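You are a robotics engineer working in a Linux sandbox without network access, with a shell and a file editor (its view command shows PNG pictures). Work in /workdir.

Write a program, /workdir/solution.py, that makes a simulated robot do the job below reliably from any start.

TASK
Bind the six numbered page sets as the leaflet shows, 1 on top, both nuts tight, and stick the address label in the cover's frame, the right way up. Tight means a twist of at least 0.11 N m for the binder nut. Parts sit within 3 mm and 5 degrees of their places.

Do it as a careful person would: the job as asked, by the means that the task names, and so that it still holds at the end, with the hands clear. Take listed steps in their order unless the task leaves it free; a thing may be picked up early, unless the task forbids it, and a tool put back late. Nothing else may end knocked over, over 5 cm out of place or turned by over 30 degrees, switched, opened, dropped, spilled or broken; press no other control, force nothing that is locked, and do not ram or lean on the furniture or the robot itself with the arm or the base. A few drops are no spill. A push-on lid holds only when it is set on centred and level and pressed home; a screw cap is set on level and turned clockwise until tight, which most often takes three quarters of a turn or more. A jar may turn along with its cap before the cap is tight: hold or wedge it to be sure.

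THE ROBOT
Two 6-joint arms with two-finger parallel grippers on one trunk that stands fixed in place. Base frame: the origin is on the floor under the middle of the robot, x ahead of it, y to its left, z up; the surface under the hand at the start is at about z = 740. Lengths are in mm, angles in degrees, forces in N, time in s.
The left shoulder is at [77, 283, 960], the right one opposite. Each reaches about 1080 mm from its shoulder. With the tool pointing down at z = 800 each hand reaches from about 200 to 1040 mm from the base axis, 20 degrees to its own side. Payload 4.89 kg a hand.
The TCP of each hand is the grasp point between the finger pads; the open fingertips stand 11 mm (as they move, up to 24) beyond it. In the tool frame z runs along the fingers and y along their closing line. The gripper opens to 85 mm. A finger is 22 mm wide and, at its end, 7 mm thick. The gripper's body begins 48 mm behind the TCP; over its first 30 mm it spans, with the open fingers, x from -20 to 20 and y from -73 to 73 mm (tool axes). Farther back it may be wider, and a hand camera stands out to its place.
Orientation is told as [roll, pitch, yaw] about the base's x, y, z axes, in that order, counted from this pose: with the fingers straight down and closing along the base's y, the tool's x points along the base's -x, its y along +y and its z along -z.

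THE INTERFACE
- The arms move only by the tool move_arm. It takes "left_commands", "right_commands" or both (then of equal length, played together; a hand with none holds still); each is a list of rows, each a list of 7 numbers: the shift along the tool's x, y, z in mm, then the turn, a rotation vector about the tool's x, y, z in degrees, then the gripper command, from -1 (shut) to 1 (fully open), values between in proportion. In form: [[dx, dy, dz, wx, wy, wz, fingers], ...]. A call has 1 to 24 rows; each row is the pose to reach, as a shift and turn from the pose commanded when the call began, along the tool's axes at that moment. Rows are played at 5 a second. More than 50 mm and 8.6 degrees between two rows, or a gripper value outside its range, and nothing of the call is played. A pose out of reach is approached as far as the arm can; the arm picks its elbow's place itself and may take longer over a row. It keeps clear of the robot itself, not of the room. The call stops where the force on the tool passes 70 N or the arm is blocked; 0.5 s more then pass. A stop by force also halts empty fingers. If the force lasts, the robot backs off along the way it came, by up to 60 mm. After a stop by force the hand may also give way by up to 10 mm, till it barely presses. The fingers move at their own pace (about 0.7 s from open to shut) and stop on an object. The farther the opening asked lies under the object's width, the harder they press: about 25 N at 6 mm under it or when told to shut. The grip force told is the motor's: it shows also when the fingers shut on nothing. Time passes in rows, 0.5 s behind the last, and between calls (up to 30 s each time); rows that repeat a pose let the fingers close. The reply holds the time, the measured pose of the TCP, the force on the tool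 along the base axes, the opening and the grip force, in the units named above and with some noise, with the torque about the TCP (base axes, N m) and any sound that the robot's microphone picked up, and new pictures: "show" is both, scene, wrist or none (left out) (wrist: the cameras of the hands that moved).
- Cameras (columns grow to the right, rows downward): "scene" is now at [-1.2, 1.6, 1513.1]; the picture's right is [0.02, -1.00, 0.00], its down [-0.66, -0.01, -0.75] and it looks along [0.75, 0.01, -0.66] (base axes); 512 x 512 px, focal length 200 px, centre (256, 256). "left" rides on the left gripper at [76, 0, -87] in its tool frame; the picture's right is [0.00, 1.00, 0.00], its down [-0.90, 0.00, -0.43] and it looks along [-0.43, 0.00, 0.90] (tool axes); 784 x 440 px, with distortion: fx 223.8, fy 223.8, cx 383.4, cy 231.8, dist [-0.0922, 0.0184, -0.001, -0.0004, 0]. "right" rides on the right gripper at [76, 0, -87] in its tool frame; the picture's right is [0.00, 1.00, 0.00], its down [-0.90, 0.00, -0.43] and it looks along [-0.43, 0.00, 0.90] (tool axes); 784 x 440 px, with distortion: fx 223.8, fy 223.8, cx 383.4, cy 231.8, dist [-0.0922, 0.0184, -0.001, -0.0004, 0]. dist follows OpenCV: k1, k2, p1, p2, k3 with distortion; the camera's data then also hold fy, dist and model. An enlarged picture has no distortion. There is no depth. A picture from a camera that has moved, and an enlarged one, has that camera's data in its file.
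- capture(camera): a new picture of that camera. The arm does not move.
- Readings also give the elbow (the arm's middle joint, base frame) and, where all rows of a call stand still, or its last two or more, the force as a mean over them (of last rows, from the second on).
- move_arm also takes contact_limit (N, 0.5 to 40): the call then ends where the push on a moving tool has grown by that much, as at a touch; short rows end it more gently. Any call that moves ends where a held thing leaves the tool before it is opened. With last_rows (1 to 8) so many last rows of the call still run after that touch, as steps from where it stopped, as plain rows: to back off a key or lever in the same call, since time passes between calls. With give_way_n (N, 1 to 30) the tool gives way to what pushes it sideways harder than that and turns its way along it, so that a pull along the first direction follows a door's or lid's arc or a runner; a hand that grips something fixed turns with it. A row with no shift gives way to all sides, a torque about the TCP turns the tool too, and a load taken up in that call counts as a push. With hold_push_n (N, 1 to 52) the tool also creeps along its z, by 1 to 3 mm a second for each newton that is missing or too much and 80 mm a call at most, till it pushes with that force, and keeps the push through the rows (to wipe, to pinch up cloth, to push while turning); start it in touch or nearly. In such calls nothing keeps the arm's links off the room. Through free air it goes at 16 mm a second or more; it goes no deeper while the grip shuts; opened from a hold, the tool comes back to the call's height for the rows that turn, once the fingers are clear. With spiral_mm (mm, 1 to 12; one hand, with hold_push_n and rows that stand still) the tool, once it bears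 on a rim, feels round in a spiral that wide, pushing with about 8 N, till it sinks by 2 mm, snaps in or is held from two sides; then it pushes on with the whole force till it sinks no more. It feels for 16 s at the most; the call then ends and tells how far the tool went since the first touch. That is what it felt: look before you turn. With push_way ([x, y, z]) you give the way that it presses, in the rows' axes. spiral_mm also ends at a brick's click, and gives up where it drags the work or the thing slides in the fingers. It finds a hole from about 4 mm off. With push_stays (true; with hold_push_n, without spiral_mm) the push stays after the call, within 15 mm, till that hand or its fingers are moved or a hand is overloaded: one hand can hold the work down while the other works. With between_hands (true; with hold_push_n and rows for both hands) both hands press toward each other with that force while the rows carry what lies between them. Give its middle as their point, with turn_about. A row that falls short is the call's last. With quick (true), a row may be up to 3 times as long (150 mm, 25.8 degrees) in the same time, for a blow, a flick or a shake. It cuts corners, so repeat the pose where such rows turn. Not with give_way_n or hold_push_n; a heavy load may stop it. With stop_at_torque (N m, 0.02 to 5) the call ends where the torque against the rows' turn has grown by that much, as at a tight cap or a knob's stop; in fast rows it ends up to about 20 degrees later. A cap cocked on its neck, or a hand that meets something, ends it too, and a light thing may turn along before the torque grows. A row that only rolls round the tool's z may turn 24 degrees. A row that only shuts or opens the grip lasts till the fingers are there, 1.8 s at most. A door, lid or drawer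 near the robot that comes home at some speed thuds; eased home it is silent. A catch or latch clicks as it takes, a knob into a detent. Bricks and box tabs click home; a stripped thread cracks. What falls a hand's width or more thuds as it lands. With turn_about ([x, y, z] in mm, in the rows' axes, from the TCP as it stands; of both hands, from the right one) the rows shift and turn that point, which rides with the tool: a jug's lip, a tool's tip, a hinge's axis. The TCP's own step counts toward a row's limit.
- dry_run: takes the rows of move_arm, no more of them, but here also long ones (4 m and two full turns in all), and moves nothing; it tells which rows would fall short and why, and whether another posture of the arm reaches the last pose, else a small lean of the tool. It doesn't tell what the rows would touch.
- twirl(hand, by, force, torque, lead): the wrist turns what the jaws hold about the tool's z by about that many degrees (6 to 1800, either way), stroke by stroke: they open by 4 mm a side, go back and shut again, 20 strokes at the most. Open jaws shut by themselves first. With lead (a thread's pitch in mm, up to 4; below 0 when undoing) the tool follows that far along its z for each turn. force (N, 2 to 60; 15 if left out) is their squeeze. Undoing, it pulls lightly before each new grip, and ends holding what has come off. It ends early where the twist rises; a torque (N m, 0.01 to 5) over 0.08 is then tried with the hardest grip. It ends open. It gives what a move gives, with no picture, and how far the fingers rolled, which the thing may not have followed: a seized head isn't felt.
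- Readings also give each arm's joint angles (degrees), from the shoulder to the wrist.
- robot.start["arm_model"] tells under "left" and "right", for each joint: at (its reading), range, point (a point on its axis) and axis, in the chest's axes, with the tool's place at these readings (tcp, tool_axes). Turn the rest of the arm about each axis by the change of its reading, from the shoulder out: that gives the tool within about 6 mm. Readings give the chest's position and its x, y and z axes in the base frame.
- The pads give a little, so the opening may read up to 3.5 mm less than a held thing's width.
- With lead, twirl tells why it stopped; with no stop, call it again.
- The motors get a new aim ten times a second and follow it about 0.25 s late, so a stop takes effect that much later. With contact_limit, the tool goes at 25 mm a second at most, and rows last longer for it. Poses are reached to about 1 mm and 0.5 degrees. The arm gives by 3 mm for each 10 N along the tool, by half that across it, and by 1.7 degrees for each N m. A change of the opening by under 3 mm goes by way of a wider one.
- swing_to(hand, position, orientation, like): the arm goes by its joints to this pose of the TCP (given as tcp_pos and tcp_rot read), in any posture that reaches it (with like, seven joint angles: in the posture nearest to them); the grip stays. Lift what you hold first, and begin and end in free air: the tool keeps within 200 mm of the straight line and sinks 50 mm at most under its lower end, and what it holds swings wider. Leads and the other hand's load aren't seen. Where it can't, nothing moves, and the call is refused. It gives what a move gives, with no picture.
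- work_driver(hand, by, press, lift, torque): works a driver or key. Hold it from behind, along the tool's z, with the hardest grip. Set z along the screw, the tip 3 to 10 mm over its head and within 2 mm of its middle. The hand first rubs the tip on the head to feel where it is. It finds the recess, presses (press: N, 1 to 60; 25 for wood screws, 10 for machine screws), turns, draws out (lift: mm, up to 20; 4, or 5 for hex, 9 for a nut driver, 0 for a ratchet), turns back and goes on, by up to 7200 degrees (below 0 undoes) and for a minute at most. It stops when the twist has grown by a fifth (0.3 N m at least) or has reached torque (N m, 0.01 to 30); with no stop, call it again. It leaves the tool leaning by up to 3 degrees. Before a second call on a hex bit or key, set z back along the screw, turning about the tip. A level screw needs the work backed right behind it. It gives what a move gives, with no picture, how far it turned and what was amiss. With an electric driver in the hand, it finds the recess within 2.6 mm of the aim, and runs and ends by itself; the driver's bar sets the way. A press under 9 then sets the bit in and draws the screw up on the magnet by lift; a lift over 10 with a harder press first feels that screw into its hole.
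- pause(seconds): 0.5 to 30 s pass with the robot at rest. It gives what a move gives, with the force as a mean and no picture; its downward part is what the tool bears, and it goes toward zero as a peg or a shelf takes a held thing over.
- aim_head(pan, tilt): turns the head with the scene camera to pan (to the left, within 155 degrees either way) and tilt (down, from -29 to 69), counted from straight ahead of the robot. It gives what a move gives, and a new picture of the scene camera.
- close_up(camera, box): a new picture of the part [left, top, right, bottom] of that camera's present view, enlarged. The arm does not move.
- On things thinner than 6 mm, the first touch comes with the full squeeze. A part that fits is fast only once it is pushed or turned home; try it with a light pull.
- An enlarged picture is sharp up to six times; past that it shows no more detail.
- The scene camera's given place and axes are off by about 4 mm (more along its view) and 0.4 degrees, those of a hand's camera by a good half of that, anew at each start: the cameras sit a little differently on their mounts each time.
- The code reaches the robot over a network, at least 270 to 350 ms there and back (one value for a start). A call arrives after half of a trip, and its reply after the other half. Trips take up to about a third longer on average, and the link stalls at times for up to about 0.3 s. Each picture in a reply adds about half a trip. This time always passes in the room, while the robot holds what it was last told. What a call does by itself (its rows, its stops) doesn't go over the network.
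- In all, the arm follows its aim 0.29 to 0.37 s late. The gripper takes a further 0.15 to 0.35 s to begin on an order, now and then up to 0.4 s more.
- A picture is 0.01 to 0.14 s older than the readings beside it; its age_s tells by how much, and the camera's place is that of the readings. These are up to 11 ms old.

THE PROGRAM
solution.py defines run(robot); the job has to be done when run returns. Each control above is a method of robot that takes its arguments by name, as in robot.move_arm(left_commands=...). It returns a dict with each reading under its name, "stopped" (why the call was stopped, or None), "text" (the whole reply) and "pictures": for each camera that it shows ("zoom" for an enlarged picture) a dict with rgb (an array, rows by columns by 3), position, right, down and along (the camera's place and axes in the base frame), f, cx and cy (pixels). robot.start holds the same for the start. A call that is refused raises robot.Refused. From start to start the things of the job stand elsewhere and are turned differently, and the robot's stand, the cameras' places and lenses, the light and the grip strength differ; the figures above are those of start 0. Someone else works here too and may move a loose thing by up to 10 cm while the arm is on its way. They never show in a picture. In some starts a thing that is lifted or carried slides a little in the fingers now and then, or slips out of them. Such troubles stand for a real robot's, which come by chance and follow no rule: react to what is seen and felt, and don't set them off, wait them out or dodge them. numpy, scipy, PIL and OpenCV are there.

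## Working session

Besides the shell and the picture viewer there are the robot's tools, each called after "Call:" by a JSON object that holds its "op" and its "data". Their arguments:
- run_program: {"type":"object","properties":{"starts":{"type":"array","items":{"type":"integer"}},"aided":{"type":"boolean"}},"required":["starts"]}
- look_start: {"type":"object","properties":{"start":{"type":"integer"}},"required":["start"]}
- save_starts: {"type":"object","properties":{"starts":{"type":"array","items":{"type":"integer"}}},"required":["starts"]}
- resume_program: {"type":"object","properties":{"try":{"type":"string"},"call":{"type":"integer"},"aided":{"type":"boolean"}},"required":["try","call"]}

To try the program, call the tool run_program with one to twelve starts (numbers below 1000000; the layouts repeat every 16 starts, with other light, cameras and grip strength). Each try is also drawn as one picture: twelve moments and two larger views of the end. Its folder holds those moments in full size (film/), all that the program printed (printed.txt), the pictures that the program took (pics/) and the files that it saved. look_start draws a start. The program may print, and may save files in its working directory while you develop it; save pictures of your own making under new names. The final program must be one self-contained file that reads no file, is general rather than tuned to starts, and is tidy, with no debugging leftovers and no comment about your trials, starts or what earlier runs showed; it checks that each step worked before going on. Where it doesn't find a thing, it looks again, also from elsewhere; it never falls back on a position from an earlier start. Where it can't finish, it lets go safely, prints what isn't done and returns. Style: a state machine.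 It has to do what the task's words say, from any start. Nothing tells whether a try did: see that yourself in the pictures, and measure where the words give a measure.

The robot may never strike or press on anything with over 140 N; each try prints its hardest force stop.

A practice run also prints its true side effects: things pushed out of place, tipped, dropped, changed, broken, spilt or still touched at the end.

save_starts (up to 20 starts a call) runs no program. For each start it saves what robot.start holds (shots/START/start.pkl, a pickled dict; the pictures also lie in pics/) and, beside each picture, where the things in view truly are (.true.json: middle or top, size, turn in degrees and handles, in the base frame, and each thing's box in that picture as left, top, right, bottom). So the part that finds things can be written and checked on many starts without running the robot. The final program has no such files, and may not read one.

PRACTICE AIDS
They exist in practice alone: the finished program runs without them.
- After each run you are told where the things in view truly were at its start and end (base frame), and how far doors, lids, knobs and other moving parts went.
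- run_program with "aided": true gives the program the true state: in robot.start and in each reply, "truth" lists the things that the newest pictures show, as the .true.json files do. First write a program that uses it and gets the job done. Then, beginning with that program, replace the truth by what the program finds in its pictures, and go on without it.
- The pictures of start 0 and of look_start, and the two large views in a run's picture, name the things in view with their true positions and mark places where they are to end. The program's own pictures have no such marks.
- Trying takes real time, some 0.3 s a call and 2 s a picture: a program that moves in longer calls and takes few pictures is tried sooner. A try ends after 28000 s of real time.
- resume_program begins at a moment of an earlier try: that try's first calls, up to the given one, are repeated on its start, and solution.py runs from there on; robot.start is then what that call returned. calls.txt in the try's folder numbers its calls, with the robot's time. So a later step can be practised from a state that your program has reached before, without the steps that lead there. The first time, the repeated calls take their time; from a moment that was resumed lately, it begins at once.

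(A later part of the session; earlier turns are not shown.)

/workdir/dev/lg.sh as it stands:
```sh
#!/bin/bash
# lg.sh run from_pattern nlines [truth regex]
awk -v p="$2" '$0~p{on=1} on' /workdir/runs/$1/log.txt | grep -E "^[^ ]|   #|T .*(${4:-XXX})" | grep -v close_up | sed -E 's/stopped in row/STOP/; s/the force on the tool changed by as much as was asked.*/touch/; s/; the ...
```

View /tmp/m.png

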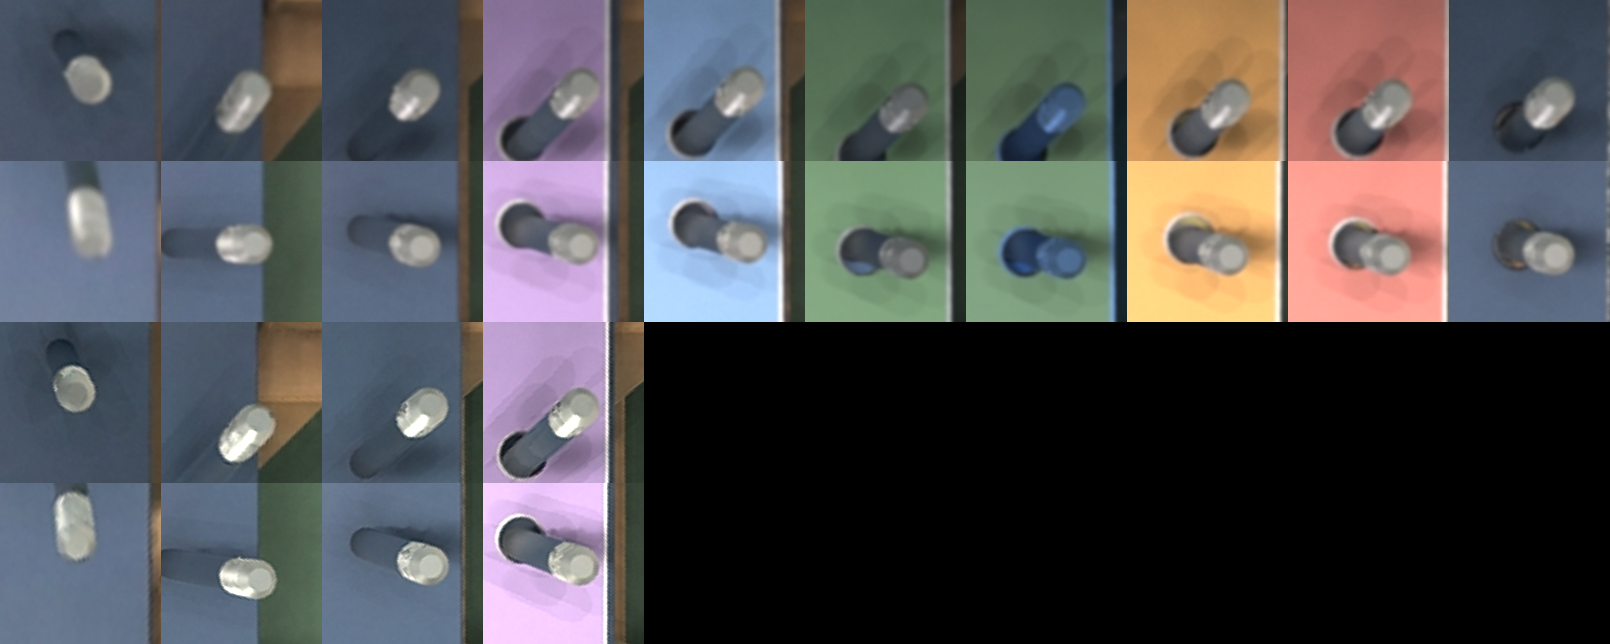

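```bash
cd /workdir; dev/lg.sh 030_start14 '== pick_bar' 16 'bar'; dev/lg.sh 030_start7 '== pick_bar' 30 'bar'; dev/lg.sh 030_start9 '== pick_bar' 24 'bar'| tail -17; dev/lg.sh 030_start9 '^209 ' 60 'nut|binder' | cut -c1-150 | grep -v creep
```

```text
== pick_bar after call 145
147 290.0 r 14 [928.3 -350.7 917.6] [0.0 14.9 -113.8] F [0.0 0.4 0.3] T [-0.02 0.0 0.02] w 29.8 
148 291.4 r 2 [928.5 -355.6 869.8] [0.1 15.0 -114.0] F [-0.6 -0.2 0.0] T [0.01 0.03 -0.02] w 29.8 
   # bar 1.898 [ 943.78 -341.92  747.  ] [ 945.81 -338.99  749.  ] 66.503
150 293.7 r 3 [940.2 -356.3 823.9] [0.0 15.0 -113.6] F [-0.3 0.2 0.0] T [-0.01 0.01 0.0] w 29.8 
   # bar 1.889 [ 946.42 -340.35  747.  ] [ 946.25 -339.11  749.  ] 66.488
152 295.7 r 1 [943.7 -345.1 787.3] [0.0 14.9 -113.7] F [-0.2 -0.2 0.1] T [-0.01 -0.01 -0.01] w 29.8 
153 297.4 r 4 [944.6 -339.0 766.8] [0.0 14.9 -113.6] F [0.2 -0.4 -0.3] T [0.02 -0.02 -0.01] w 29.8 
154 299.4 r 2 [944.6 -339.1 766.9] [0.0 14.9 -113.1] F [-0.6 -0.4 -0.1] T [0.0 -0.02 -0.02] w 18.2 
      T clamp bar (944.0 -339.0 745.0) 67.0 0 [740.0 749.0]
155 301.7 r 7 [937.8 -355.3 916.5] [0.0 14.9 -113.1] F [-0.2 0.0 -0.6] T [0.02 0.0 0.0] w 18.2 
      T clamp bar (938.0 -356.0 894.0) 67.0 0 [890.0 899.0]
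== set_bar after call 155
156 304.1 r 7 [908.3 -105.6 963.7] [0.2 15.1 -90.2] F [0.2 -0.6 -0.9] T [-0.02 0.01 0.03] w 18.2 
      T clamp bar (908.0 -106.0 940.0) 90.0 1 [934.0 945.0]
157 305.7 r 3 [925.4 -100.3 878.7] [-0.1 15.2 -89.9] F [0.4 0.4 0.1] T [-0.02 -0.01 -0.02] w 18.2 
== pick_bar after call 144
146 297.9 r 17 [618.6 -98.8 913.2] [-0.1 54.8 -122.9] F [-0.2 -0.7 0.5] T [0.01 -0.02 0.01] w 29.4 
147 299.2 r 1 [617.9 -97.3 869.5] [-0.1 55.2 -123.3] F [-0.8 0.1 -0.2] T [0.0 0.02 0.03] w 29.4 
   # bar 1.963 [703.9   34.01 747.  ] [703.86  34.04 749.  ] 58.154
149 303.2 r 3 [626.0 -91.7 818.8] [-0.1 55.3 -122.2] F [-0.3 0.0 -0.5] T [0.01 -0.03 0.03] w 29.4 
   # bar 1.968 [705.24  34.37 747.  ] [704.04  33.49 749.  ] 58.119
151 305.5 r 2 [657.6 -41.9 776.9] [0.4 54.9 -121.3] F [0.3 0.9 0.5] T [-0.01 -0.01 -0.01] w 29.4 
152 307.6 r 5 [667.1 -26.4 762.9] [0.3 54.9 -121.9] F [-0.2 -0.6 -0.1] T [0.01 0.01 0.03] w 29.4 
153 309.7 r 2 [667.0 -26.2 763.1] [0.4 54.9 -121.9] F [-0.7 -0.4 0.2] T [0.01 -0.02 0.01] w 18.3 
      T clamp bar (704.0 33.0 745.0) 58.0 0 [740.0 749.0]
154 312.4 r 8 [623.4 -93.6 914.7] [-0.3 55.1 -122.0] F [0.4 -0.3 -0.6] T [-0.02 0.04 -0.02] w 18.3 
      T clamp bar (660.0 -34.0 893.0) 58.0 3 [885.0 901.0]
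== set_bar after call 154
155 314.9 r 7 [875.2 -22.8 959.6] [-0.2 55.0 -90.5] F [0.3 -0.2 0.6] T [-0.03 0.05 0.03] w 18.3 
      T clamp bar (876.0 48.0 938.0) 90.0 3 [929.0 946.0]
156 316.6 r 3 [872.5 -21.3 877.1] [-0.1 55.1 -90.4] F [-0.3 -0.4 0.2] T [-0.05 0.06 0.03] w 18.3 
      T clamp bar (873.0 49.0 855.0) 90.0 3 [847.0 863.0]
!! SETBACK set_bar the bar's holes are not in sight
138 282.3 r 5 [710.7 -233.9 767.2] [0.3 14.8 -108.3] F [-0.2 0.4 -0.2] T [0.02 0.0 0.01] w 30.4 
139 284.4 r 2 [710.7 -234.2 767.6] [0.4 14.8 -108.3] F [0.3 -0.3 0.2] T [-0.03 0.04 -0.02] w 18.0 
      T clamp bar (712.0 -232.0 745.0) 72.0 0 [740.0 749.0]
140 286.8 r 7 [705.9 -246.5 919.4] [0.3 14.8 -108.3] F [-0.2 -0.7 -0.3] T [-0.03 0.05 -0.01] w 18.0 
      T clamp bar (707.0 -244.0 896.0) 72.0 0 [892.0 901.0]
== set_bar after call 140
141 289.6 r 8 [871.2 -4.1 963.8] [-0.2 15.1 -90.2] F [-0.5 0.0 -0.1] T [-0.06 0.0 -0.01] w 18.0 
      T clamp bar (871.0 -2.0 941.0) 90.0 1 [936.0 945.0]
142 291.3 r 3 [873.0 -3.7 878.5] [-0.2 15.1 -90.2] F [0.2 0.3 -0.5] T [-0.02 0.03 0.01] w 18.0 
      T clamp bar (873.0 -1.0 855.0) 90.0 1 [850.0 860.0]
   # bar in hand [-0.72  0.58  0.  ] -0.075
144 293.2 r 1 [874.0 -4.5 866.2] [-0.2 15.1 -90.2] F [0.3 -0.1 -1.3] T [0.01 -0.02 0.02] w 18.0 
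      T clamp bar (874.0 -2.0 843.0) 90.0 1 [838.0 848.0]
145 294.6 r 1 [873.3 -3.5 865.8] [0.3 15.1 -90.1] F [-0.6 0.0 -0.9] T [0.01 -0.04 -0.04] w 18.0 
      T clamp bar (873.0 -1.0 843.0) 90.0 0 [838.0 848.0]
146 297.1 r 7 [873.0 -2.6 846.8] [0.3 14.9 -90.1] F [0.0 0.4 3.1] T [-0.16 0.07 -0.09] w 18.0 
      T clamp bar (873.0 0.0 824.0) 90.0 0 [819.0 828.0]
209 484.9 r 3 [873.3 -40.6 853.5] [0.1 -0.3 89.7] F [-1.6 -0.4 -1.2] T [0.05 -0.04 0.14] w 22.0 
      T binder nut (873.0 -41.0 835.0) -23.0 0 [829.0 842.0]
210 486.6 r 3 [873.2 -40.6 853.5] [0.1 -0.4 85.8] F [-1.7 -0.8 0.2] T [0.02 0.01 0.12] w 22.0 
      T binder nut (873.0 -41.0 835.0) -27.0 0 [829.0 842.0]
211 488.2 r 3 [873.1 -40.5 853.5] [0.1 -0.4 81.8] F [-2.2 -0.9 -0.2] T [0.0 -0.04 0.15] w 22.0 
      T binder nut (873.0 -41.0 835.0) -31.0 0 [829.0 842.0]
212 489.9 r 3 [873.0 -40.5 853.5] [0.1 -0.4 78.0] F [-0.6 -0.6 -0.5] T [-0.01 -0.03 0.2] w 22.0 
      T binder nut (873.0 -40.0 835.0) -34.0 0 [829.0 842.0]
213 491.6 r 3 [872.6 -40.6 854.4] [-0.1 -0.3 73.9] F [-1.4 1.8 -1.7] T [-0.07 -0.1 0.26] w 22.0 
      T binder nut (873.0 -41.0 836.0) -38.0 1 [830.0 843.0]
      T post binder (811.0 0.0 819.0) -90.0 1 [800.0 838.0]
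214 494.6 r 2 [872.8 -40.7 854.3] [0.4 -0.2 73.4] F [-0.4 0.0 0.3] T [0.0 0.02 -0.02] w 37.8 
      T binder nut (873.0 -41.0 835.0) -38.0 0 [828.0 841.0]
215 496.5 r 4 [857.5 -48.1 959.9] [0.3 -0.2 73.3] F [0.0 -0.6 0.0] T [0.02 -0.01 0.01] w 37.8 
== pick_nut after call 215
216 500.4 r 14 [561.1 -422.1 1218.0] [0.2 0.1 0.4] F [-0.3 0.3 1.0] T [0.02 -0.01 0.05] w 37.8 
218 504.6 r 11 [814.6 -233.2 920.3] [-0.4 -9.9 13.9] F [-0.1 0.5 -0.5] T [0.02 0.01 -0.02] w 37.8 
219 506.1 r 2 [814.6 -233.2 870.5] [0.1 -10.2 13.8] F [-0.3 -0.5 0.4] T [-0.02 -0.02 -0.01] w 37.8 
   # nut 1.999 0.881 [ 815.43 -231.48  753.  ]
221 508.6 r 3 [804.7 -234.1 822.3] [0.2 -10.0 14.3] F [0.5 0.3 -0.4] T [0.01 0.0 0.05] w 37.8 
   # nut 1.999 0.924 [ 815.29 -231.57  753.  ]
223 510.7 r 1 [810.4 -231.8 786.2] [0.2 -10.0 14.3] F [0.2 0.5 -0.4] T [0.01 0.01 -0.01] w 37.8 
224 512.6 r 4 [813.7 -232.0 766.0] [0.1 -10.0 14.3] F [-0.9 0.5 0.4] T [-0.04 0.02 -0.02] w 37.8 
225 514.7 r 2 [813.6 -232.0 765.9] [0.1 -10.0 14.3] F [0.2 0.1 -1.0] T [0.01 0.02 0.05] w 24.2 
      T binder nut (816.0 -231.0 747.0) -80.0 1 [740.0 753.0]
226 517.1 r 7 [804.8 -234.2 916.8] [0.2 -10.0 14.3] F [0.2 0.2 -0.5] T [0.03 0.0 -0.03] w 24.2 
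      T binder nut (808.0 -234.0 897.0) -80.0 1 [891.0 904.0]
== set_nut after call 226
227 519.9 r 8 [864.2 35.8 962.2] [0.2 -10.0 29.6] F [0.6 -0.2 0.6] T [-0.04 -0.01 0.0] w 24.2 
      T binder nut (867.0 37.0 943.0) -64.0 1 [936.0 950.0]
228 521.8 r 3 [873.3 38.3 882.5] [-0.2 -9.9 29.7] F [-0.4 0.1 0.2] T [-0.01 0.01 -0.03] w 24.2 
      T binder nut (876.0 40.0 863.0) -65.0 1 [857.0 870.0]
   # nut in hand 0.912 [ 0.56  0.92 -0.  ]
230 523.6 r 1 [871.1 38.6 865.6] [0.2 -10.1 29.1] F [0.6 -0.4 -0.9] T [0.02 -0.02 0.02] w 24.2 
      T binder nut (874.0 40.0 846.0) -65.0 1 [840.0 853.0]
231 525.8 r 7 [871.1 39.4 862.0] [0.2 -10.1 29.1] F [0.7 0.0 0.6] T [0.01 -0.03 -0.02] w 24.2 STOP 6 (right hand): touch
      T binder nut (874.0 41.0 843.0) -65.0 1 [836.0 849.0]
   # nut sank to [0.06 0.92 2.15]
!! SETBACK set_nut the nut does not go on the post
```

```bash
cd /workdir; ls; wc -l src/*; cat mk.sh; cat src/a_base.py
```

```text
dev
mk.sh
pics
runs
shots
solution.py
src
start0
  213 src/a_base.py
  248 src/b_vision.py
  156 src/c_rig.py
  550 src/d_job.py
   54 src/z_dev.py
 1221 total
#!/bin/bash
# mk.sh [run_folder call]  -> dev build, optionally resuming
cd /workdir; cat src/a_base.py src/b_vision.py src/c_rig.py src/d_job.py src/z_dev.py > solution.py
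if [ -n "$1" ]; then L=$(grep "^$2 " runs/$1/states.txt | tail -1 | cut -d' ' -f2-); echo "RESUME = ($2, $L)" >> solution.py; fi
python3 -c "import ast;ast.parse(open('/workdir/solution.py').read())"
"""Bind six numbered page sets in a post binder and stick the address label on its cover.

Lengths are in mm, angles in degrees, forces in N and torques in N m, all in the base frame.
"""
import itertools
import math
from collections import Counter, namedtuple

import cv2
import numpy as np
from scipy.optimize import least_squares
from scipy.spatial.transform import Rotation

X, Y, Z = np.eye(3)
LEFT, RIGHT = "left", "right"

# The robot.
SHOULDER = {LEFT: np.array([60.0, 420.0, 960.0]), RIGHT: np.array([60.0, -420.0, 960.0])}
WRIST_ASIDE = {LEFT: -134.0, RIGHT: 134.0}
ARM_LENGTH = 817.0
SPIN_LIMIT = 171.0
FINGERS_DOWN = np.diag([-1.0, 1.0, -1.0])
FINGERTIP = 23.5                    # beyond the TCP, with the fingers nearly shut
CAMERA_AT = np.array([76.0, 0.0, -87.0])
CAMERA_AXES = np.array([[0.0, -0.9026, -0.4305], [1.0, 0.0, 0.0], [0.0, -0.4305, 0.9026]])

# Heights at the workplace, and the parts' sizes.
TABLE = 740.0
BACK_COVER = 802.0
POST_RIM = 834.3                    # where a post's rounded tip begins
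POST_TOP = 836.0
POST_BEHIND = 62.0                  # from the binder's middle
POST_ASIDE = 40.0
SHEET_THICK = 2.45
SHEET_DEPTH = 148.0
HOLE_INSET = 12.0
COVER_TOP = 819.3
FRAME_AHEAD = 78.0                  # from the posts
SLOT_PITCH, SLOT_RISE, FIRST_SLOT_TOP = 34.0, 4.0, 896.0
TAB_HEIGHT = 18.0
BAR_THICK, BAR_WIDTH = 9.0, 18.0
NUT_THICK, NUT_WIDTH = 13.0, 24.0
NUT_START = 833.0                   # a nut's underside where the thread begins
THREAD_PITCH = 0.8
LABEL_ON_FEEDER = 815.0
TIGHT = 0.18                        # well over the 0.11 asked for

# The sheets in the leaflet's order. Colours are the log ratios red/green and blue/green
# and the log brightness over the table's.
Sheet = namedtuple("Sheet", "name tab_aside colour")
SHEETS = (
    Sheet("page set 6", -87.5, (0.20, 0.27, 0.55)),
    Sheet("page set 5", -52.5, (-0.21, 0.20, 0.55)),
    Sheet("page set 4", -17.5, (-0.22, -0.32, 0.45)),
    Sheet("page set 3", 17.5, (0.10, -0.63, 0.45)),
    Sheet("page set 2", 52.5, (0.31, -0.53, 0.40)),
    Sheet("page set 1", 87.5, (0.52, -0.11, 0.25)),
    Sheet("front cover", None, (-0.20, 0.27, -0.45)),
)


class Setback(Exception):
    """A step did not work out."""


# ---------------------------------------------------------------- geometry

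def vec(*values):
    return np.array(values, float)


def norm(vector):
    return float(np.linalg.norm(vector))


def turn(axis, degrees):
    return Rotation.from_rotvec(axis * math.radians(degrees)).as_matrix()


def turn_vector(matrix):
    return np.degrees(Rotation.from_matrix(matrix).as_rotvec())


def bearing(vector):
    return math.degrees(math.atan2(vector[1], vector[0]))


class Pose(namedtuple("Pose", "p R")):
    """A position and the three axes, as columns, of a hand or a thing."""

    def __matmul__(self, other):
        return Pose(self.p + self.R @ other.p, self.R @ other.R)

    def inverse(self):
        return Pose(-self.R.T @ self.p, self.R.T)

    def at(self, *local):
        return self.p + self.R @ local

    def moved(self, shift):
        return Pose(self.p + shift, self.R)

    def at_height(self, z):
        return self.moved((z - self.p[2]) * Z)

    @property
    def yaw(self):
        return bearing(self.R[:, 0])


def level(x=0.0, y=0.0, z=0.0, yaw=0.0):
    return Pose(vec(x, y, z), turn(Z, yaw))


def tool_axes(heading, tilt, spin):
    """Fingers tilted from straight down toward heading; spin 0 puts the camera on the underside."""
    return turn(Z, heading) @ turn(Y, -tilt) @ turn(Z, spin) @ FINGERS_DOWN


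def outward(hand, point):
    return bearing(point - SHOULDER[hand])


def posture(hand, pose):
    """The reach that the arm has to spare at this pose, and the angle of its last joint."""
    wrist = pose.at(0, 0, -242) - SHOULDER[hand]
    aside = WRIST_ASIDE[hand]
    swing = math.atan2(wrist[1], wrist[0]) - math.asin(aside / max(norm(wrist[:2]), 200))
    across = vec(-math.sin(swing), math.cos(swing), 0)
    link = np.cross(across, pose.R[:, 2])
    link /= norm(link)
    spare = ARM_LENGTH - norm(wrist + 100 * link - aside * across)
    return spare, -bearing(pose.R.T @ link)


def reachable(hand, pose, spare=4.0):
    reach, spin = posture(hand, pose)
    return reach >= spare and abs(spin) <= SPIN_LIMIT


def within_reach(hand, pose):
    """The pose, drawn toward the shoulder as far as the arm needs."""
    inward = -turn(Z, outward(hand, pose.p)) @ X
    for _ in range(4):
        pose = pose.moved(inward * max(0.0, 10 - posture(hand, pose)[0]))
    return pose


def between(hand, start, end, step=45.0):
    """Rows from start to end, going the way round that the last joint allows."""
    spin_a, spin_b = posture(hand, start)[1], posture(hand, end)[1]
    unspun = start.R @ turn(Z, -spin_a)
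    swing = turn_vector(unspun.T @ end.R @ turn(Z, -spin_b))
    angle = norm(swing + (spin_b - spin_a) * Z)
    count = max(1, math.ceil(norm(end.p - start.p) / step), math.ceil(angle / 8.3))
    return [Pose(start.p + (end.p - start.p) * t,
                 unspun @ turn(swing, t) @ turn(Z, spin_a + (spin_b - spin_a) * t))
            for t in np.arange(1, count + 1) / count]


def route(hand, start, ways, step=45.0):
    return [row for a, b in zip([start, *ways], ways) for row in between(hand, a, b, step)]


def hand_spheres(opening):
    """The hand's shape as rows of x, y, z and radius in the tool frame."""
    pad = opening / 2
    knuckle = vec(pad + 25, -27 - pad ** 2 / 140)
    elbow = vec(55.5 + pad / 4, -63.5 - pad / 2)
    finger = [(x, pad + 4, z, 4) for x in (-7, 7) for z in (19, 8, -3)]
    finger += [(x, y, z, 7) for x in (-7, 7) for y, z in ((pad + 9, -16), knuckle, (knuckle + elbow) / 2, elbow)]
    finger.append((0, 22, -62, 22))
    body = [(0, 0, z, 42) for z in range(-105, -280, -35)] + [(81, 0, -97, 31), (48, 0, -110, 22)]
    return np.array(finger + [(x, -y, z, r) for x, y, z, r in finger] + body, float)


class Box(namedtuple("Box", "pose half")):
    """An obstacle."""

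    def gap(self, centres, radii):
        beyond = np.abs((centres - self.pose.p) @ self.pose.R) - self.half
        distance = np.linalg.norm(beyond.clip(0), axis=1) + beyond.max(axis=1).clip(None, 0)
        return float((distance - radii).min())


def block(pose, back, front, aside, top, bottom=TABLE):
    """An upright obstacle, measured from a pose."""
    middle = (pose @ level((back + front) / 2)).at_height((bottom + top) / 2)
    return Box(middle, vec((back - front) / 2, aside, (top - bottom) / 2))


def clearance(poses, spheres, boxes):
    """The smallest gap between a hand at these poses and the obstacles or the table."""
    centres = np.vstack([pose.p + spheres[:, :3] @ pose.R.T for pose in poses])
    radii = np.tile(spheres[:, 3], len(poses))
    over_table = (centres[:, 2] - radii - TABLE)[radii > 10].min(initial=99)
    return min([over_table] + [box.gap(centres, radii) for box in boxes])


def pinch(tilt, spin, along=0.0):
    """The hand's pose for holding a flat part, counted from the middle of the part's underside."""
    axes = tool_axes(0, tilt, spin)
    tip = vec(along + min(6, tilt / 4), 0, 1.8 + 11 * math.sin(math.radians(tilt)))
    return Pose(tip - FINGERTIP * axes[:, 2], axes)


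def corridor(hand, pose, way=Z):
    """Poses that lead from a grasp into free air: first along a way, then up."""
    out = pose.moved(55 * way / way[2])
    higher = [within_reach(hand, out.at_height(pose.p[2] + rise)) for rise in (105, 150)]
    return [pose, pose.moved(20 * way), within_reach(hand, out), *higher]
```

```bash
cd /workdir; cat src/b_vision.py
```

```text
# ---------------------------------------------------------------- pictures

class Picture:
    """An undistorted picture as white-balanced log colours, with its camera's pose."""

    def __init__(self, data, mount):
        axes = np.column_stack([data["right"], data["down"], data["along"]])
        self.camera = Pose(np.array(data["position"], float), axes) @ mount
        self.focal, self.centre = data["f"], vec(data["cx"], data["cy"])
        colours = np.log(data["rgb"].astype(np.float32) + 10)
        table = colours[table_like(colours) > 0.9]
        red, green, blue = np.median(table if len(table) > 500 else colours.reshape(-1, 3), axis=0)
        cast = (blue - red) / 2 if len(table) > 500 else 0.0
        self.colours = colours - np.float32([-cast, 0, cast]) - (red + green + blue) / 3

    def flat(self, plane, a, b):
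        """The colours at the points a, b of a plane, and whether the picture shows them."""
        points = plane.p + a[..., None] * plane.R[:, 0] + b[..., None] * plane.R[:, 1]
        local = (points - self.camera.p) @ self.camera.R
        pixels = self.centre - 0.5 + self.focal * local[..., :2] / local[..., 2:].clip(1)
        shown = ((pixels >= 0) & (pixels < self.colours.shape[1::-1])).all(axis=-1)
        colours = cv2.remap(self.colours, pixels.clip(-9, 9999).astype(np.float32), None,
                            cv2.INTER_LINEAR, borderMode=cv2.BORDER_REPLICATE)
        return colours, shown

    def ray(self, point, origin, normal):
        """Where the line of sight through a point meets another plane."""
        way = point - self.camera.p
        return self.camera.p + way * ((origin - self.camera.p) @ normal) / (way @ normal)


def table_like(colours):
    green = colours[..., 1] - (colours[..., 0] + colours[..., 2]) / 2
    return ((green - 0.06) / 0.1).clip(0, 1)


def untinted(colours):
    return ((0.35 - np.abs(colours[..., 2] - colours[..., 0])) / 0.2).clip(0, 1)


def pale_on_table(colours, res):
    table = table_like(colours)
    return (1 - table) * untinted(colours) * (colours[..., 0] / 0.35).clip(0, 1) - table


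def grey_on_table(colours, res):
    table = table_like(colours)
    return (1 - table) * untinted(colours) - table


def bright(colours, res):
    return (colours[..., 0] / 0.5 - 0.3).clip(0, 1)


def blue_on_orange(colours, res):
    return (colours[..., 2] - colours[..., 0]).clip(-0.5, 0.4)


def redness(colours, res):
    return colours[..., 0]


def spots(colours, res):
    """How much each point differs from the surface around it."""
    coded = (colours * 70 + 128).clip(0, 255).astype(np.uint8)
    around = (cv2.medianBlur(coded, int(7.5 / res) * 2 + 1) - np.float32(127.5)) / 70
    return np.linalg.norm(cv2.GaussianBlur(colours, (0, 0), 1) - around, axis=-1).clip(0, 0.4) / 0.4


def likeness(colours, colour):
    red = colours[..., 0] - colours[..., 1] - colour[0]
    blue = colours[..., 2] - colours[..., 1] - colour[1]
    bright = colours.mean(axis=-1) - colour[2]
    return np.exp(-(red ** 2 + blue ** 2) / 0.03 - bright ** 2 / 0.5)


def rim(distance, width):
    """Weights that compare a band inside an outline with a band outside it."""
    return -distance * np.exp(-distance ** 2 / (2 * width ** 2))


def rectangle(a, b, half_a, half_b):
    return np.maximum(np.abs(a) - half_a, np.abs(b) - half_b)


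def island(distance, shore):
    """Weights that compare all of a thing with the ground around it, leaving out its sides."""
    return (distance < 0) - 1.0 * ((distance > shore) & (distance < shore + 10))


def leaflet_foot(a, b):
    return rim(rectangle(a - 100, b, 100, 210), 12) * (a < 60)


def frame_line(a, b):
    off = rectangle(a, b, 39.4, 56.4) / 1.2
    return (1 - off ** 2) * np.exp(-off ** 2 / 2)


def label_far_left(a, b):
    return rim(rectangle(a, b, 34, 50), 1.2) * (a > -20) * (b > -30)


# What to look for: a feature of the colours, weights over the thing's outline,
# half the size of that pattern, and the size of a cell.
Shape = namedtuple("Shape", "feature weights half res")
BINDER = Shape(blue_on_orange, lambda a, b: rim(rectangle(a, b, 76, 107), 5), (90, 120), 3.0)
LEAFLET = Shape(pale_on_table, leaflet_foot, (60, 240), 6.0)
BAR = Shape(pale_on_table, lambda a, b: island(rectangle(a, b, 73, 8), 8), (92, 27), 2.0)
NUT = Shape(grey_on_table, lambda a, b: island(np.hypot(a, b) - 11, 7), (29, 29), 2.0)
LABEL = Shape(bright, lambda a, b: island(rectangle(a, b, 33, 49), 3), (47, 63), 3.0)
LABEL_EDGES = Shape(redness, lambda a, b: rim(rectangle(a, b, 34, 50), 1.0), (37, 53), 0.4)
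LABEL_CORNER = Shape(redness, label_far_left, (38, 54), 0.4)
FRAME = Shape(redness, frame_line, (44, 61), 0.4)
HOLE_PAIR = Shape(spots, lambda a, b: rim(np.hypot(a, np.abs(b) - POST_ASIDE) - 3.4, 1.0), (7, 47), 0.5)
POST_PAIR = Shape(redness, lambda a, b: rim(np.hypot(a, np.abs(b) - POST_ASIDE) - 2.5, 1.2), (7, 47), 0.5)
HOLE = Shape(spots, lambda a, b: rim(np.hypot(a, b) - 3.4, 0.35), (8, 8), 0.15)
NUT_HOLE = Shape(spots, lambda a, b: rim(np.hypot(a, b) - 3.0, 0.4), (8, 8), 0.15)

Hit = namedtuple("Hit", "score pose")


def grid(half, res):
    return np.meshgrid(*[np.arange(-n, n + 1) * res for n in np.ceil(np.array(half) / res)])


def summit(scores):
    """The highest cell of a map, to a fraction of a cell, counted from the map's middle."""
    row, column = np.unravel_index(scores.argmax(), scores.shape)
    place = []
    for line, k in ((scores[row], column), (scores[:, column], row)):
        bend = line[k - 1] - 2 * line[k] + line[k + 1] if 0 < k < len(line) - 1 else 0
        place.append(k - (len(line) - 1) / 2 + ((line[k - 1] - line[k + 1]) / (2 * bend) if bend else 0))
    return vec(*place), (row, column)


def find(picture, shape, plane, reach, angles=(0,), count=1):
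    """The best places for a shape that lies in a plane, within reach of the plane's origin."""
    half = np.max([np.abs(turn(Z, angle)[:2, :2]) @ shape.half for angle in angles], axis=0)
    colours, shown = picture.flat(plane, *grid(half + reach, shape.res))
    feature = shape.feature(colours, shape.res)
    feature = np.where(shown, feature, np.median(feature)).astype(np.float32)
    a, b = grid(half, shape.res)
    maps = []
    for angle in np.radians(angles):
        cos, sin = math.cos(angle), math.sin(angle)
        weights = shape.weights(a * cos + b * sin, b * cos - a * sin)
        weights /= np.where(weights > 0, weights.clip(0).sum(), (-weights).clip(0).sum())
        maps.append(cv2.matchTemplate(feature, weights.astype(np.float32), cv2.TM_CCORR))
    best, which = np.max(maps, axis=0), np.argmax(maps, axis=0)
    hits = []
    for _ in range(count):
        place, cell = summit(best)
        hits.append(Hit(float(best[cell]), plane @ level(*place * shape.res, 0, angles[which[cell]])))
        cv2.circle(best, (int(cell[1]), int(cell[0])), int(min(shape.half) / shape.res), -1.0, -1)
    return hits


def span(limit, step):
    return np.arange(-limit, limit + step / 2, step)


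def pair_pose(first, second, normal):
    """The pose midway between two holes or posts, with y from the first to the second."""
    along = (second - first) / norm(second - first)
    return Pose((first + second) / 2, np.column_stack([np.cross(along, normal), along, normal]))


def find_holes(picture, plane, reach, turned):
    """The pose of a part's two holes in its upper face, or None."""
    rough = find(picture, HOLE_PAIR, plane, reach, span(turned, 1))[0].pose
    holes = [find(picture, HOLE, rough @ level(0, side * POST_ASIDE), 2.5)[0] for side in (-1, 1)]
    spacing = norm(holes[1].pose.p - holes[0].pose.p)
    if min(hole.score for hole in holes) > 0.15 and abs(spacing - 2 * POST_ASIDE) < 4:
        return pair_pose(holes[0].pose.p, holes[1].pose.p, plane.R[:, 2])
    return None


def find_post_tips(picture, posts, reach):
    """The tips of the right and the left post, or None."""
    rough = find(picture, POST_PAIR, posts, reach, span(4, 1))[0].pose
    tips = []
    for side in (-1, 1):
        guess = rough @ level(0, side * POST_ASIDE)
        foot = guess.R.T @ (picture.ray(guess.p - 8 * Z, guess.p, Z) - guess.p)

        def outline(a, b, foot=foot):
            share = ((a * foot[0] + b * foot[1]) / (foot @ foot + 1e-9)).clip(0, 1)
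            distance = np.hypot(a - share * foot[0], b - share * foot[1]) - 2.5
            return rim(distance, 0.35) * np.where(share < 0.99, 1, 0.2)

        tips.append(find(picture, Shape(redness, outline, (8, 8), 0.15), guess, 4)[0])
    spacing = norm(tips[1].pose.p - tips[0].pose.p)
    if min(tip.score for tip in tips) > 0.12 and abs(spacing - 2 * POST_ASIDE) < 4:
        return [tip.pose.p for tip in tips]
    return None


def find_rack(picture, around, reach):
    """The pose of the rack's first slot and the slot of each sheet, read from the tabs; or None."""
    res = 2.0
    a, b = grid(reach, res)

    def evidence(sheet, slot):
        tab = sheet.tab_aside is not None
        height = FIRST_SLOT_TOP + slot * SLOT_RISE + (TAB_HEIGHT / 2 if tab else -6)
        plane = around.at_height(height) @ level(slot * SLOT_PITCH, sheet.tab_aside if tab else 0)
        colours, shown = picture.flat(plane, a, b)
        match = np.float32(likeness(colours, sheet.colour) * shown)
        return cv2.GaussianBlur(match, (0, 0), 4, sigmaY=5, borderType=cv2.BORDER_CONSTANT)

    maps = np.array([[evidence(sheet, slot) for slot in range(len(SHEETS))] for sheet in SHEETS])
    _, (row, column) = summit(np.log(maps.max(axis=1) + 0.02).sum(axis=0))
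    scores = maps[:, :, row, column]
    slots = [int(slot) for slot in scores[:-1].argmax(axis=1)]
    slots += [slot for slot in range(len(SHEETS)) if slot not in slots]
    if len(slots) != len(SHEETS) or scores[range(len(SHEETS)), slots].min() < 0.12:
        return None
    near = np.hypot(a - a[row, column], b - b[row, column]) < 12
    model = np.array([(slot * SLOT_PITCH, sheet.tab_aside) for sheet, slot in zip(SHEETS[:-1], slots)])
    seen = model + [summit(maps[k, slot] * near)[0] * res for k, slot in enumerate(slots[:-1])]
    fit = least_squares(lambda v: (model @ turn(Z, v[2])[:2, :2].T + v[:2] - seen).ravel(),
                        [a[row, column], b[row, column], 0], loss="soft_l1").x
    return around @ level(fit[0], fit[1], 0, fit[2]), slots


def fit_mount(sightings, posts):
    """A hand camera's offset on its mount and the posts' pose, from views of the posts' tips."""
    def unpack(v):
        return Pose(v[:3], turn(v[3:6], 1)), posts @ level(v[6], v[7], 0, v[8])

    def misfit(v):
        mount, true_posts = unpack(v)
        errors = []
        for camera, tips in sightings:
            true_camera = camera @ mount
            for side, tip in zip((-1, 1), tips):
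                way = true_camera.R @ camera.R.T @ (tip - camera.p)
                seen = true_camera.p + way * (POST_RIM - true_camera.p[2]) / way[2]
                errors += list((seen - true_posts.at(0, side * POST_ASIDE, 0))[:2] / 0.15)
        return np.r_[errors, v[:3] / 2, v[3:6] / 0.25]

    fit = least_squares(misfit, np.zeros(9))
    if np.abs(fit.fun[:-6]).max() > 7:
        raise Setback("the views of the posts disagree")
    return unpack(fit.x)
```

```bash
cd /workdir; cat src/c_rig.py; cat src/z_dev.py
```

```text
# ---------------------------------------------------------------- arms and cameras

class Rig:
    """The robot's controls in terms of poses, with what is known to stand in the way."""

    def __init__(self, robot):
        self.robot = robot
        self.now = robot.start
        self.lens = dict(robot.start["pictures"])
        self.mount = {"scene": level(), LEFT: level(), RIGHT: level()}
        self.opening = {LEFT: 85.0, RIGHT: 85.0}
        self.aim = {hand: self.pose(hand) for hand in (LEFT, RIGHT)}    # the commanded poses
        self.obstacles = {}

    def call(self, control, **arguments):
        try:
            self.now = {**self.now, **getattr(self.robot, control)(**arguments)}
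        except self.robot.Refused as refusal:
            raise Setback(f"{control} was refused: {refusal}") from refusal
        return self.now

    def pose(self, hand):
        axes = Rotation.from_euler("xyz", self.now[hand + "_tcp_rot"], degrees=True).as_matrix()
        return Pose(vec(*self.now[hand + "_tcp_pos"]), axes @ FINGERS_DOWN)

    def width(self, hand):
        return self.now[hand + "_width"]

    def force(self, hand):
        return vec(*self.now[hand + "_contact_force"])

    def torque(self, hand, about):
        lever = (self.pose(hand).p - about) / 1000
        return vec(*self.now[hand + "_ft_torque"]) + np.cross(lever, self.force(hand))

    def play(self, hand, poses, **options):
        """Pass through poses that are a row apart. Returns why the arm stopped early, or None."""
        for first in range(0, len(poses), 24):
            batch = poses[first:first + 24]
            steps = [self.aim[hand].inverse() @ pose for pose in batch]
            rows = [[float(v) for v in (*step.p, *turn_vector(step.R), self.opening[hand] / 42.5 - 1)]
                    for step in steps]
            stopped = self.call("move_arm", **{hand + "_commands": rows}, **options)["stopped"]
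            self.aim[hand] = self.pose(hand) if stopped or not self.arrived(hand, batch[-1]) else batch[-1]
            if stopped:
                return stopped
            if norm(self.aim[hand].p - batch[-1].p) > 15:
                raise Setback(f"the {hand} arm fell short")
        return None

    def arrived(self, hand, goal):
        miss = goal.inverse() @ self.pose(hand)
        return norm(miss.p) < 1.5 and norm(turn_vector(miss.R)) < 0.8

    def follow(self, hand, poses, **options):
        """Pass through poses where nothing should stop the arm."""
        stopped = self.play(hand, poses, **options)
        if stopped:
            raise Setback(stopped)

    def move(self, hand, *ways, step=45.0, rest=0):
        self.follow(hand, route(hand, self.aim[hand], ways, step) + [ways[-1]] * rest)

    def shift(self, hand, by, **options):
        self.move(hand, self.aim[hand].moved(by), **options)

    def touch(self, hand, goal, limit, step=3.0):
        """Move gently toward a goal until something is met. Returns how much of the way was left."""
        start = self.aim[hand]
        if not self.play(hand, route(hand, start, [goal], step), contact_limit=limit):
            return 0.0
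        way = goal.p - start.p
        share = (self.pose(hand).p - start.p) @ way / (way @ way)
        self.aim[hand] = Pose(start.p + share * way, start.R @ turn(turn_vector(start.R.T @ goal.R), share))
        return (1 - share) * norm(way)

    def lower(self, hand, depth, limit, step=3.0):
        return self.touch(hand, self.aim[hand].moved(-depth * Z), limit, step)

    def settle(self, hand, goal, point):
        """Go to a pose, making up for the arm's error of turn at a point of the tool frame."""
        for _ in range(3):
            self.move(hand, goal)
            if self.arrived(hand, goal):
                break
        error = (goal.R - self.pose(hand).R) @ point
        if norm(error[:2]) > 0.25:
            self.shift(hand, error)

    def fingers(self, hand, opening):
        self.opening[hand] = opening
        self.call("move_arm", **{hand + "_commands": [[0, 0, 0, 0, 0, 0, opening / 42.5 - 1]] * 2})
        return self.width(hand)

    def room(self, poses, opening, load=()):
        """The clearance of a hand at these poses; load holds spheres for what it carries."""
        return clearance(poses, np.vstack([hand_spheres(opening), *load]), self.obstacles.values())

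    def travel(self, hand, goal, load=()):
        """Go to a pose by the simplest way that keeps clear of the obstacles."""
        start, home = self.aim[hand], self.home(hand)

        def raised(pose, height, back=0.0):
            return within_reach(hand, pose.at_height(max(pose.p[2], height)).moved(-back * X))

        def spare(ways):
            return self.room(route(hand, start, ways, 30), self.opening[hand], load)

        choices = [[goal]] + [[raised(start, height, back), raised(goal, height, back), goal]
                              for height, back in ((930, 0), (1000, 60), (1080, 150))]
        choices.append([raised(start, 1080, 150), home, raised(goal, 1080, 150), goal])
        wanted = min(25, self.room([start, goal], self.opening[hand], load) - 2)
        ways = max(choices, key=lambda ways: min(wanted, spare(ways)))
        self.move(hand, *[within_reach(hand, row) for row in route(hand, start, ways, 40)[:-1]], goal)

    def home(self, hand):
        """Where a hand waits, out of the other's way and of the head camera's view."""
        return Pose(vec(560, SHOULDER[hand][1], 1220), tool_axes(0, 0, 0))

    def park(self, *hands):
        for hand in hands:
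            if norm(self.pose(hand).p - self.home(hand).p) > 20:
                self.travel(hand, self.home(hand))

    def viewpoint(self, hand, point, spin, distance, least_tilt=15):
        """A pose from which the hand's camera looks at a point."""
        sight = CAMERA_AXES @ vec(0, -0.087, 0.996)
        for farther, tilt in itertools.product((0, 40, 80, 160), range(least_tilt, 60, 3)):
            axes = tool_axes(outward(hand, point), tilt, spin)
            pose = Pose(point - axes @ (CAMERA_AT + (distance + farther) * sight), axes)
            if reachable(hand, pose, 15) and self.room([pose], 85) > 15:
                return pose
        return None

    def aim_head(self, pan, tilt):
        self.lens["scene"] = self.call("aim_head", pan=pan, tilt=tilt)["pictures"]["scene"]

    def look(self, camera, point, radius):
        """An enlarged picture of what lies within a radius of a point."""
        lens = self.lens[camera]
        if camera == "scene":
            eye = Pose(vec(*lens["position"]), np.column_stack([lens["right"], lens["down"], lens["along"]]))
        else:
            eye = self.pose(camera) @ Pose(CAMERA_AT, CAMERA_AXES)
        local = eye.inverse().at(*point)
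        slope = local[:2] / local[2]
        k1, k2 = lens.get("dist", (0, 0))[:2]
        square = min(slope @ slope, 3.0)
        middle = vec(lens["cx"], lens["cy"]) + lens["f"] * slope * (1 + k1 * square + k2 * square ** 2)
        size = vec(*lens["rgb"].shape[1::-1])
        half = size * np.clip(lens["f"] * radius / local[2] / size[1], 1 / 12, 0.498)
        middle = middle.clip(half, size - half)
        box = [int(round(v)) for v in (*(middle - half), *(middle + half))]
        return Picture(self.call("close_up", camera=camera, box=box)["pictures"]["zoom"], self.mount[camera])




# ---- dev tail
import pickle, traceback, base64
np.set_printoptions(precision=2, suppress=True, linewidth=200)
LOG = open('log.txt', 'w')
NCALL = [0]
def NOTE(*a):
    print('   #', *[round(v, 3) if isinstance(v, float) else v for v in a], file=LOG, flush=True)
_call = Rig.call
def call(self, control, **kw):
    r = _call(self, control, **kw)
    NCALL[0] += 1
    hs = [h for h in (LEFT, RIGHT) if h + '_commands' in kw]
    if hs:
        h = hs[0]
        print(NCALL[0], r['time'], h[0], len(kw[h + '_commands']), r[h + '_tcp_pos'], r[h + '_tcp_rot'], 'F', r[h + '_contact_force'], 'T', r[h + '_ft_torque'], 'w', r[h + '_width'],
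              (r['stopped'] or '')[:110], *[l for l in r['text'].split('\n') if 'sound' in l.lower() or 'microphone' in l.lower()], file=LOG, flush=True)
    else:
        print(NCALL[0], r.get('time'), control, kw.get('camera', ''), file=LOG, flush=True)
    for t in self.now.pop('truth', []) if self.now is not self.robot.start else []:
        key = (t['name'], tuple(t['centre']), t['yaw'], t['tilt'])
        if key not in SEEN:
            SEEN.add(key); print('      T', *key, t['foot_top_z'], file=LOG, flush=True)
    return r
SEEN = set()
Rig.call = call
def wrap(name):
    f = getattr(Job, name)
    def g(self):
        print('==', name, 'after call', NCALL[0], file=LOG, flush=True)
        d = {k: v for k, v in self.__dict__.items() if k != 'rig'}
        r = {k: v for k, v in self.rig.__dict__.items() if k not in ('robot', 'now', 'lens')}
        r['lens'] = {c: {k: (v if k != 'rgb' else v.shape) for k, v in l.items()} for c, l in self.rig.lens.items()}
        with np.printoptions(precision=6, threshold=99999, linewidth=99999):
            print(NCALL[0], repr((name, d, r)).replace('\n', ' '), file=open('states.txt', 'a'))
        try:
            return f(self)
        except Setback as e:
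            print('!! SETBACK', name, e, file=LOG, flush=True); raise
    g.__name__ = name
    setattr(Job, name, g)
for n in STATES if 'STATES' in globals() else 'survey calibrate pick_sheet thread_sheet check_sheet find_feeder pick_bar set_bar pick_nut set_nut turn_nut peel_label lay_label press_label inspect'.split():
    if hasattr(Job, n): wrap(n)
array = np.array
RESUME = None
def run(robot):
    job = Job(robot)
    if RESUME:
        NCALL[0], (name, d, r) = RESUME
        for l in r['lens'].values(): l['rgb'] = np.zeros(l['rgb'], np.uint8)
        job.__dict__.update(d); job.rig.__dict__.update(r)
        job.survey = getattr(job, name)
    job.run()
```

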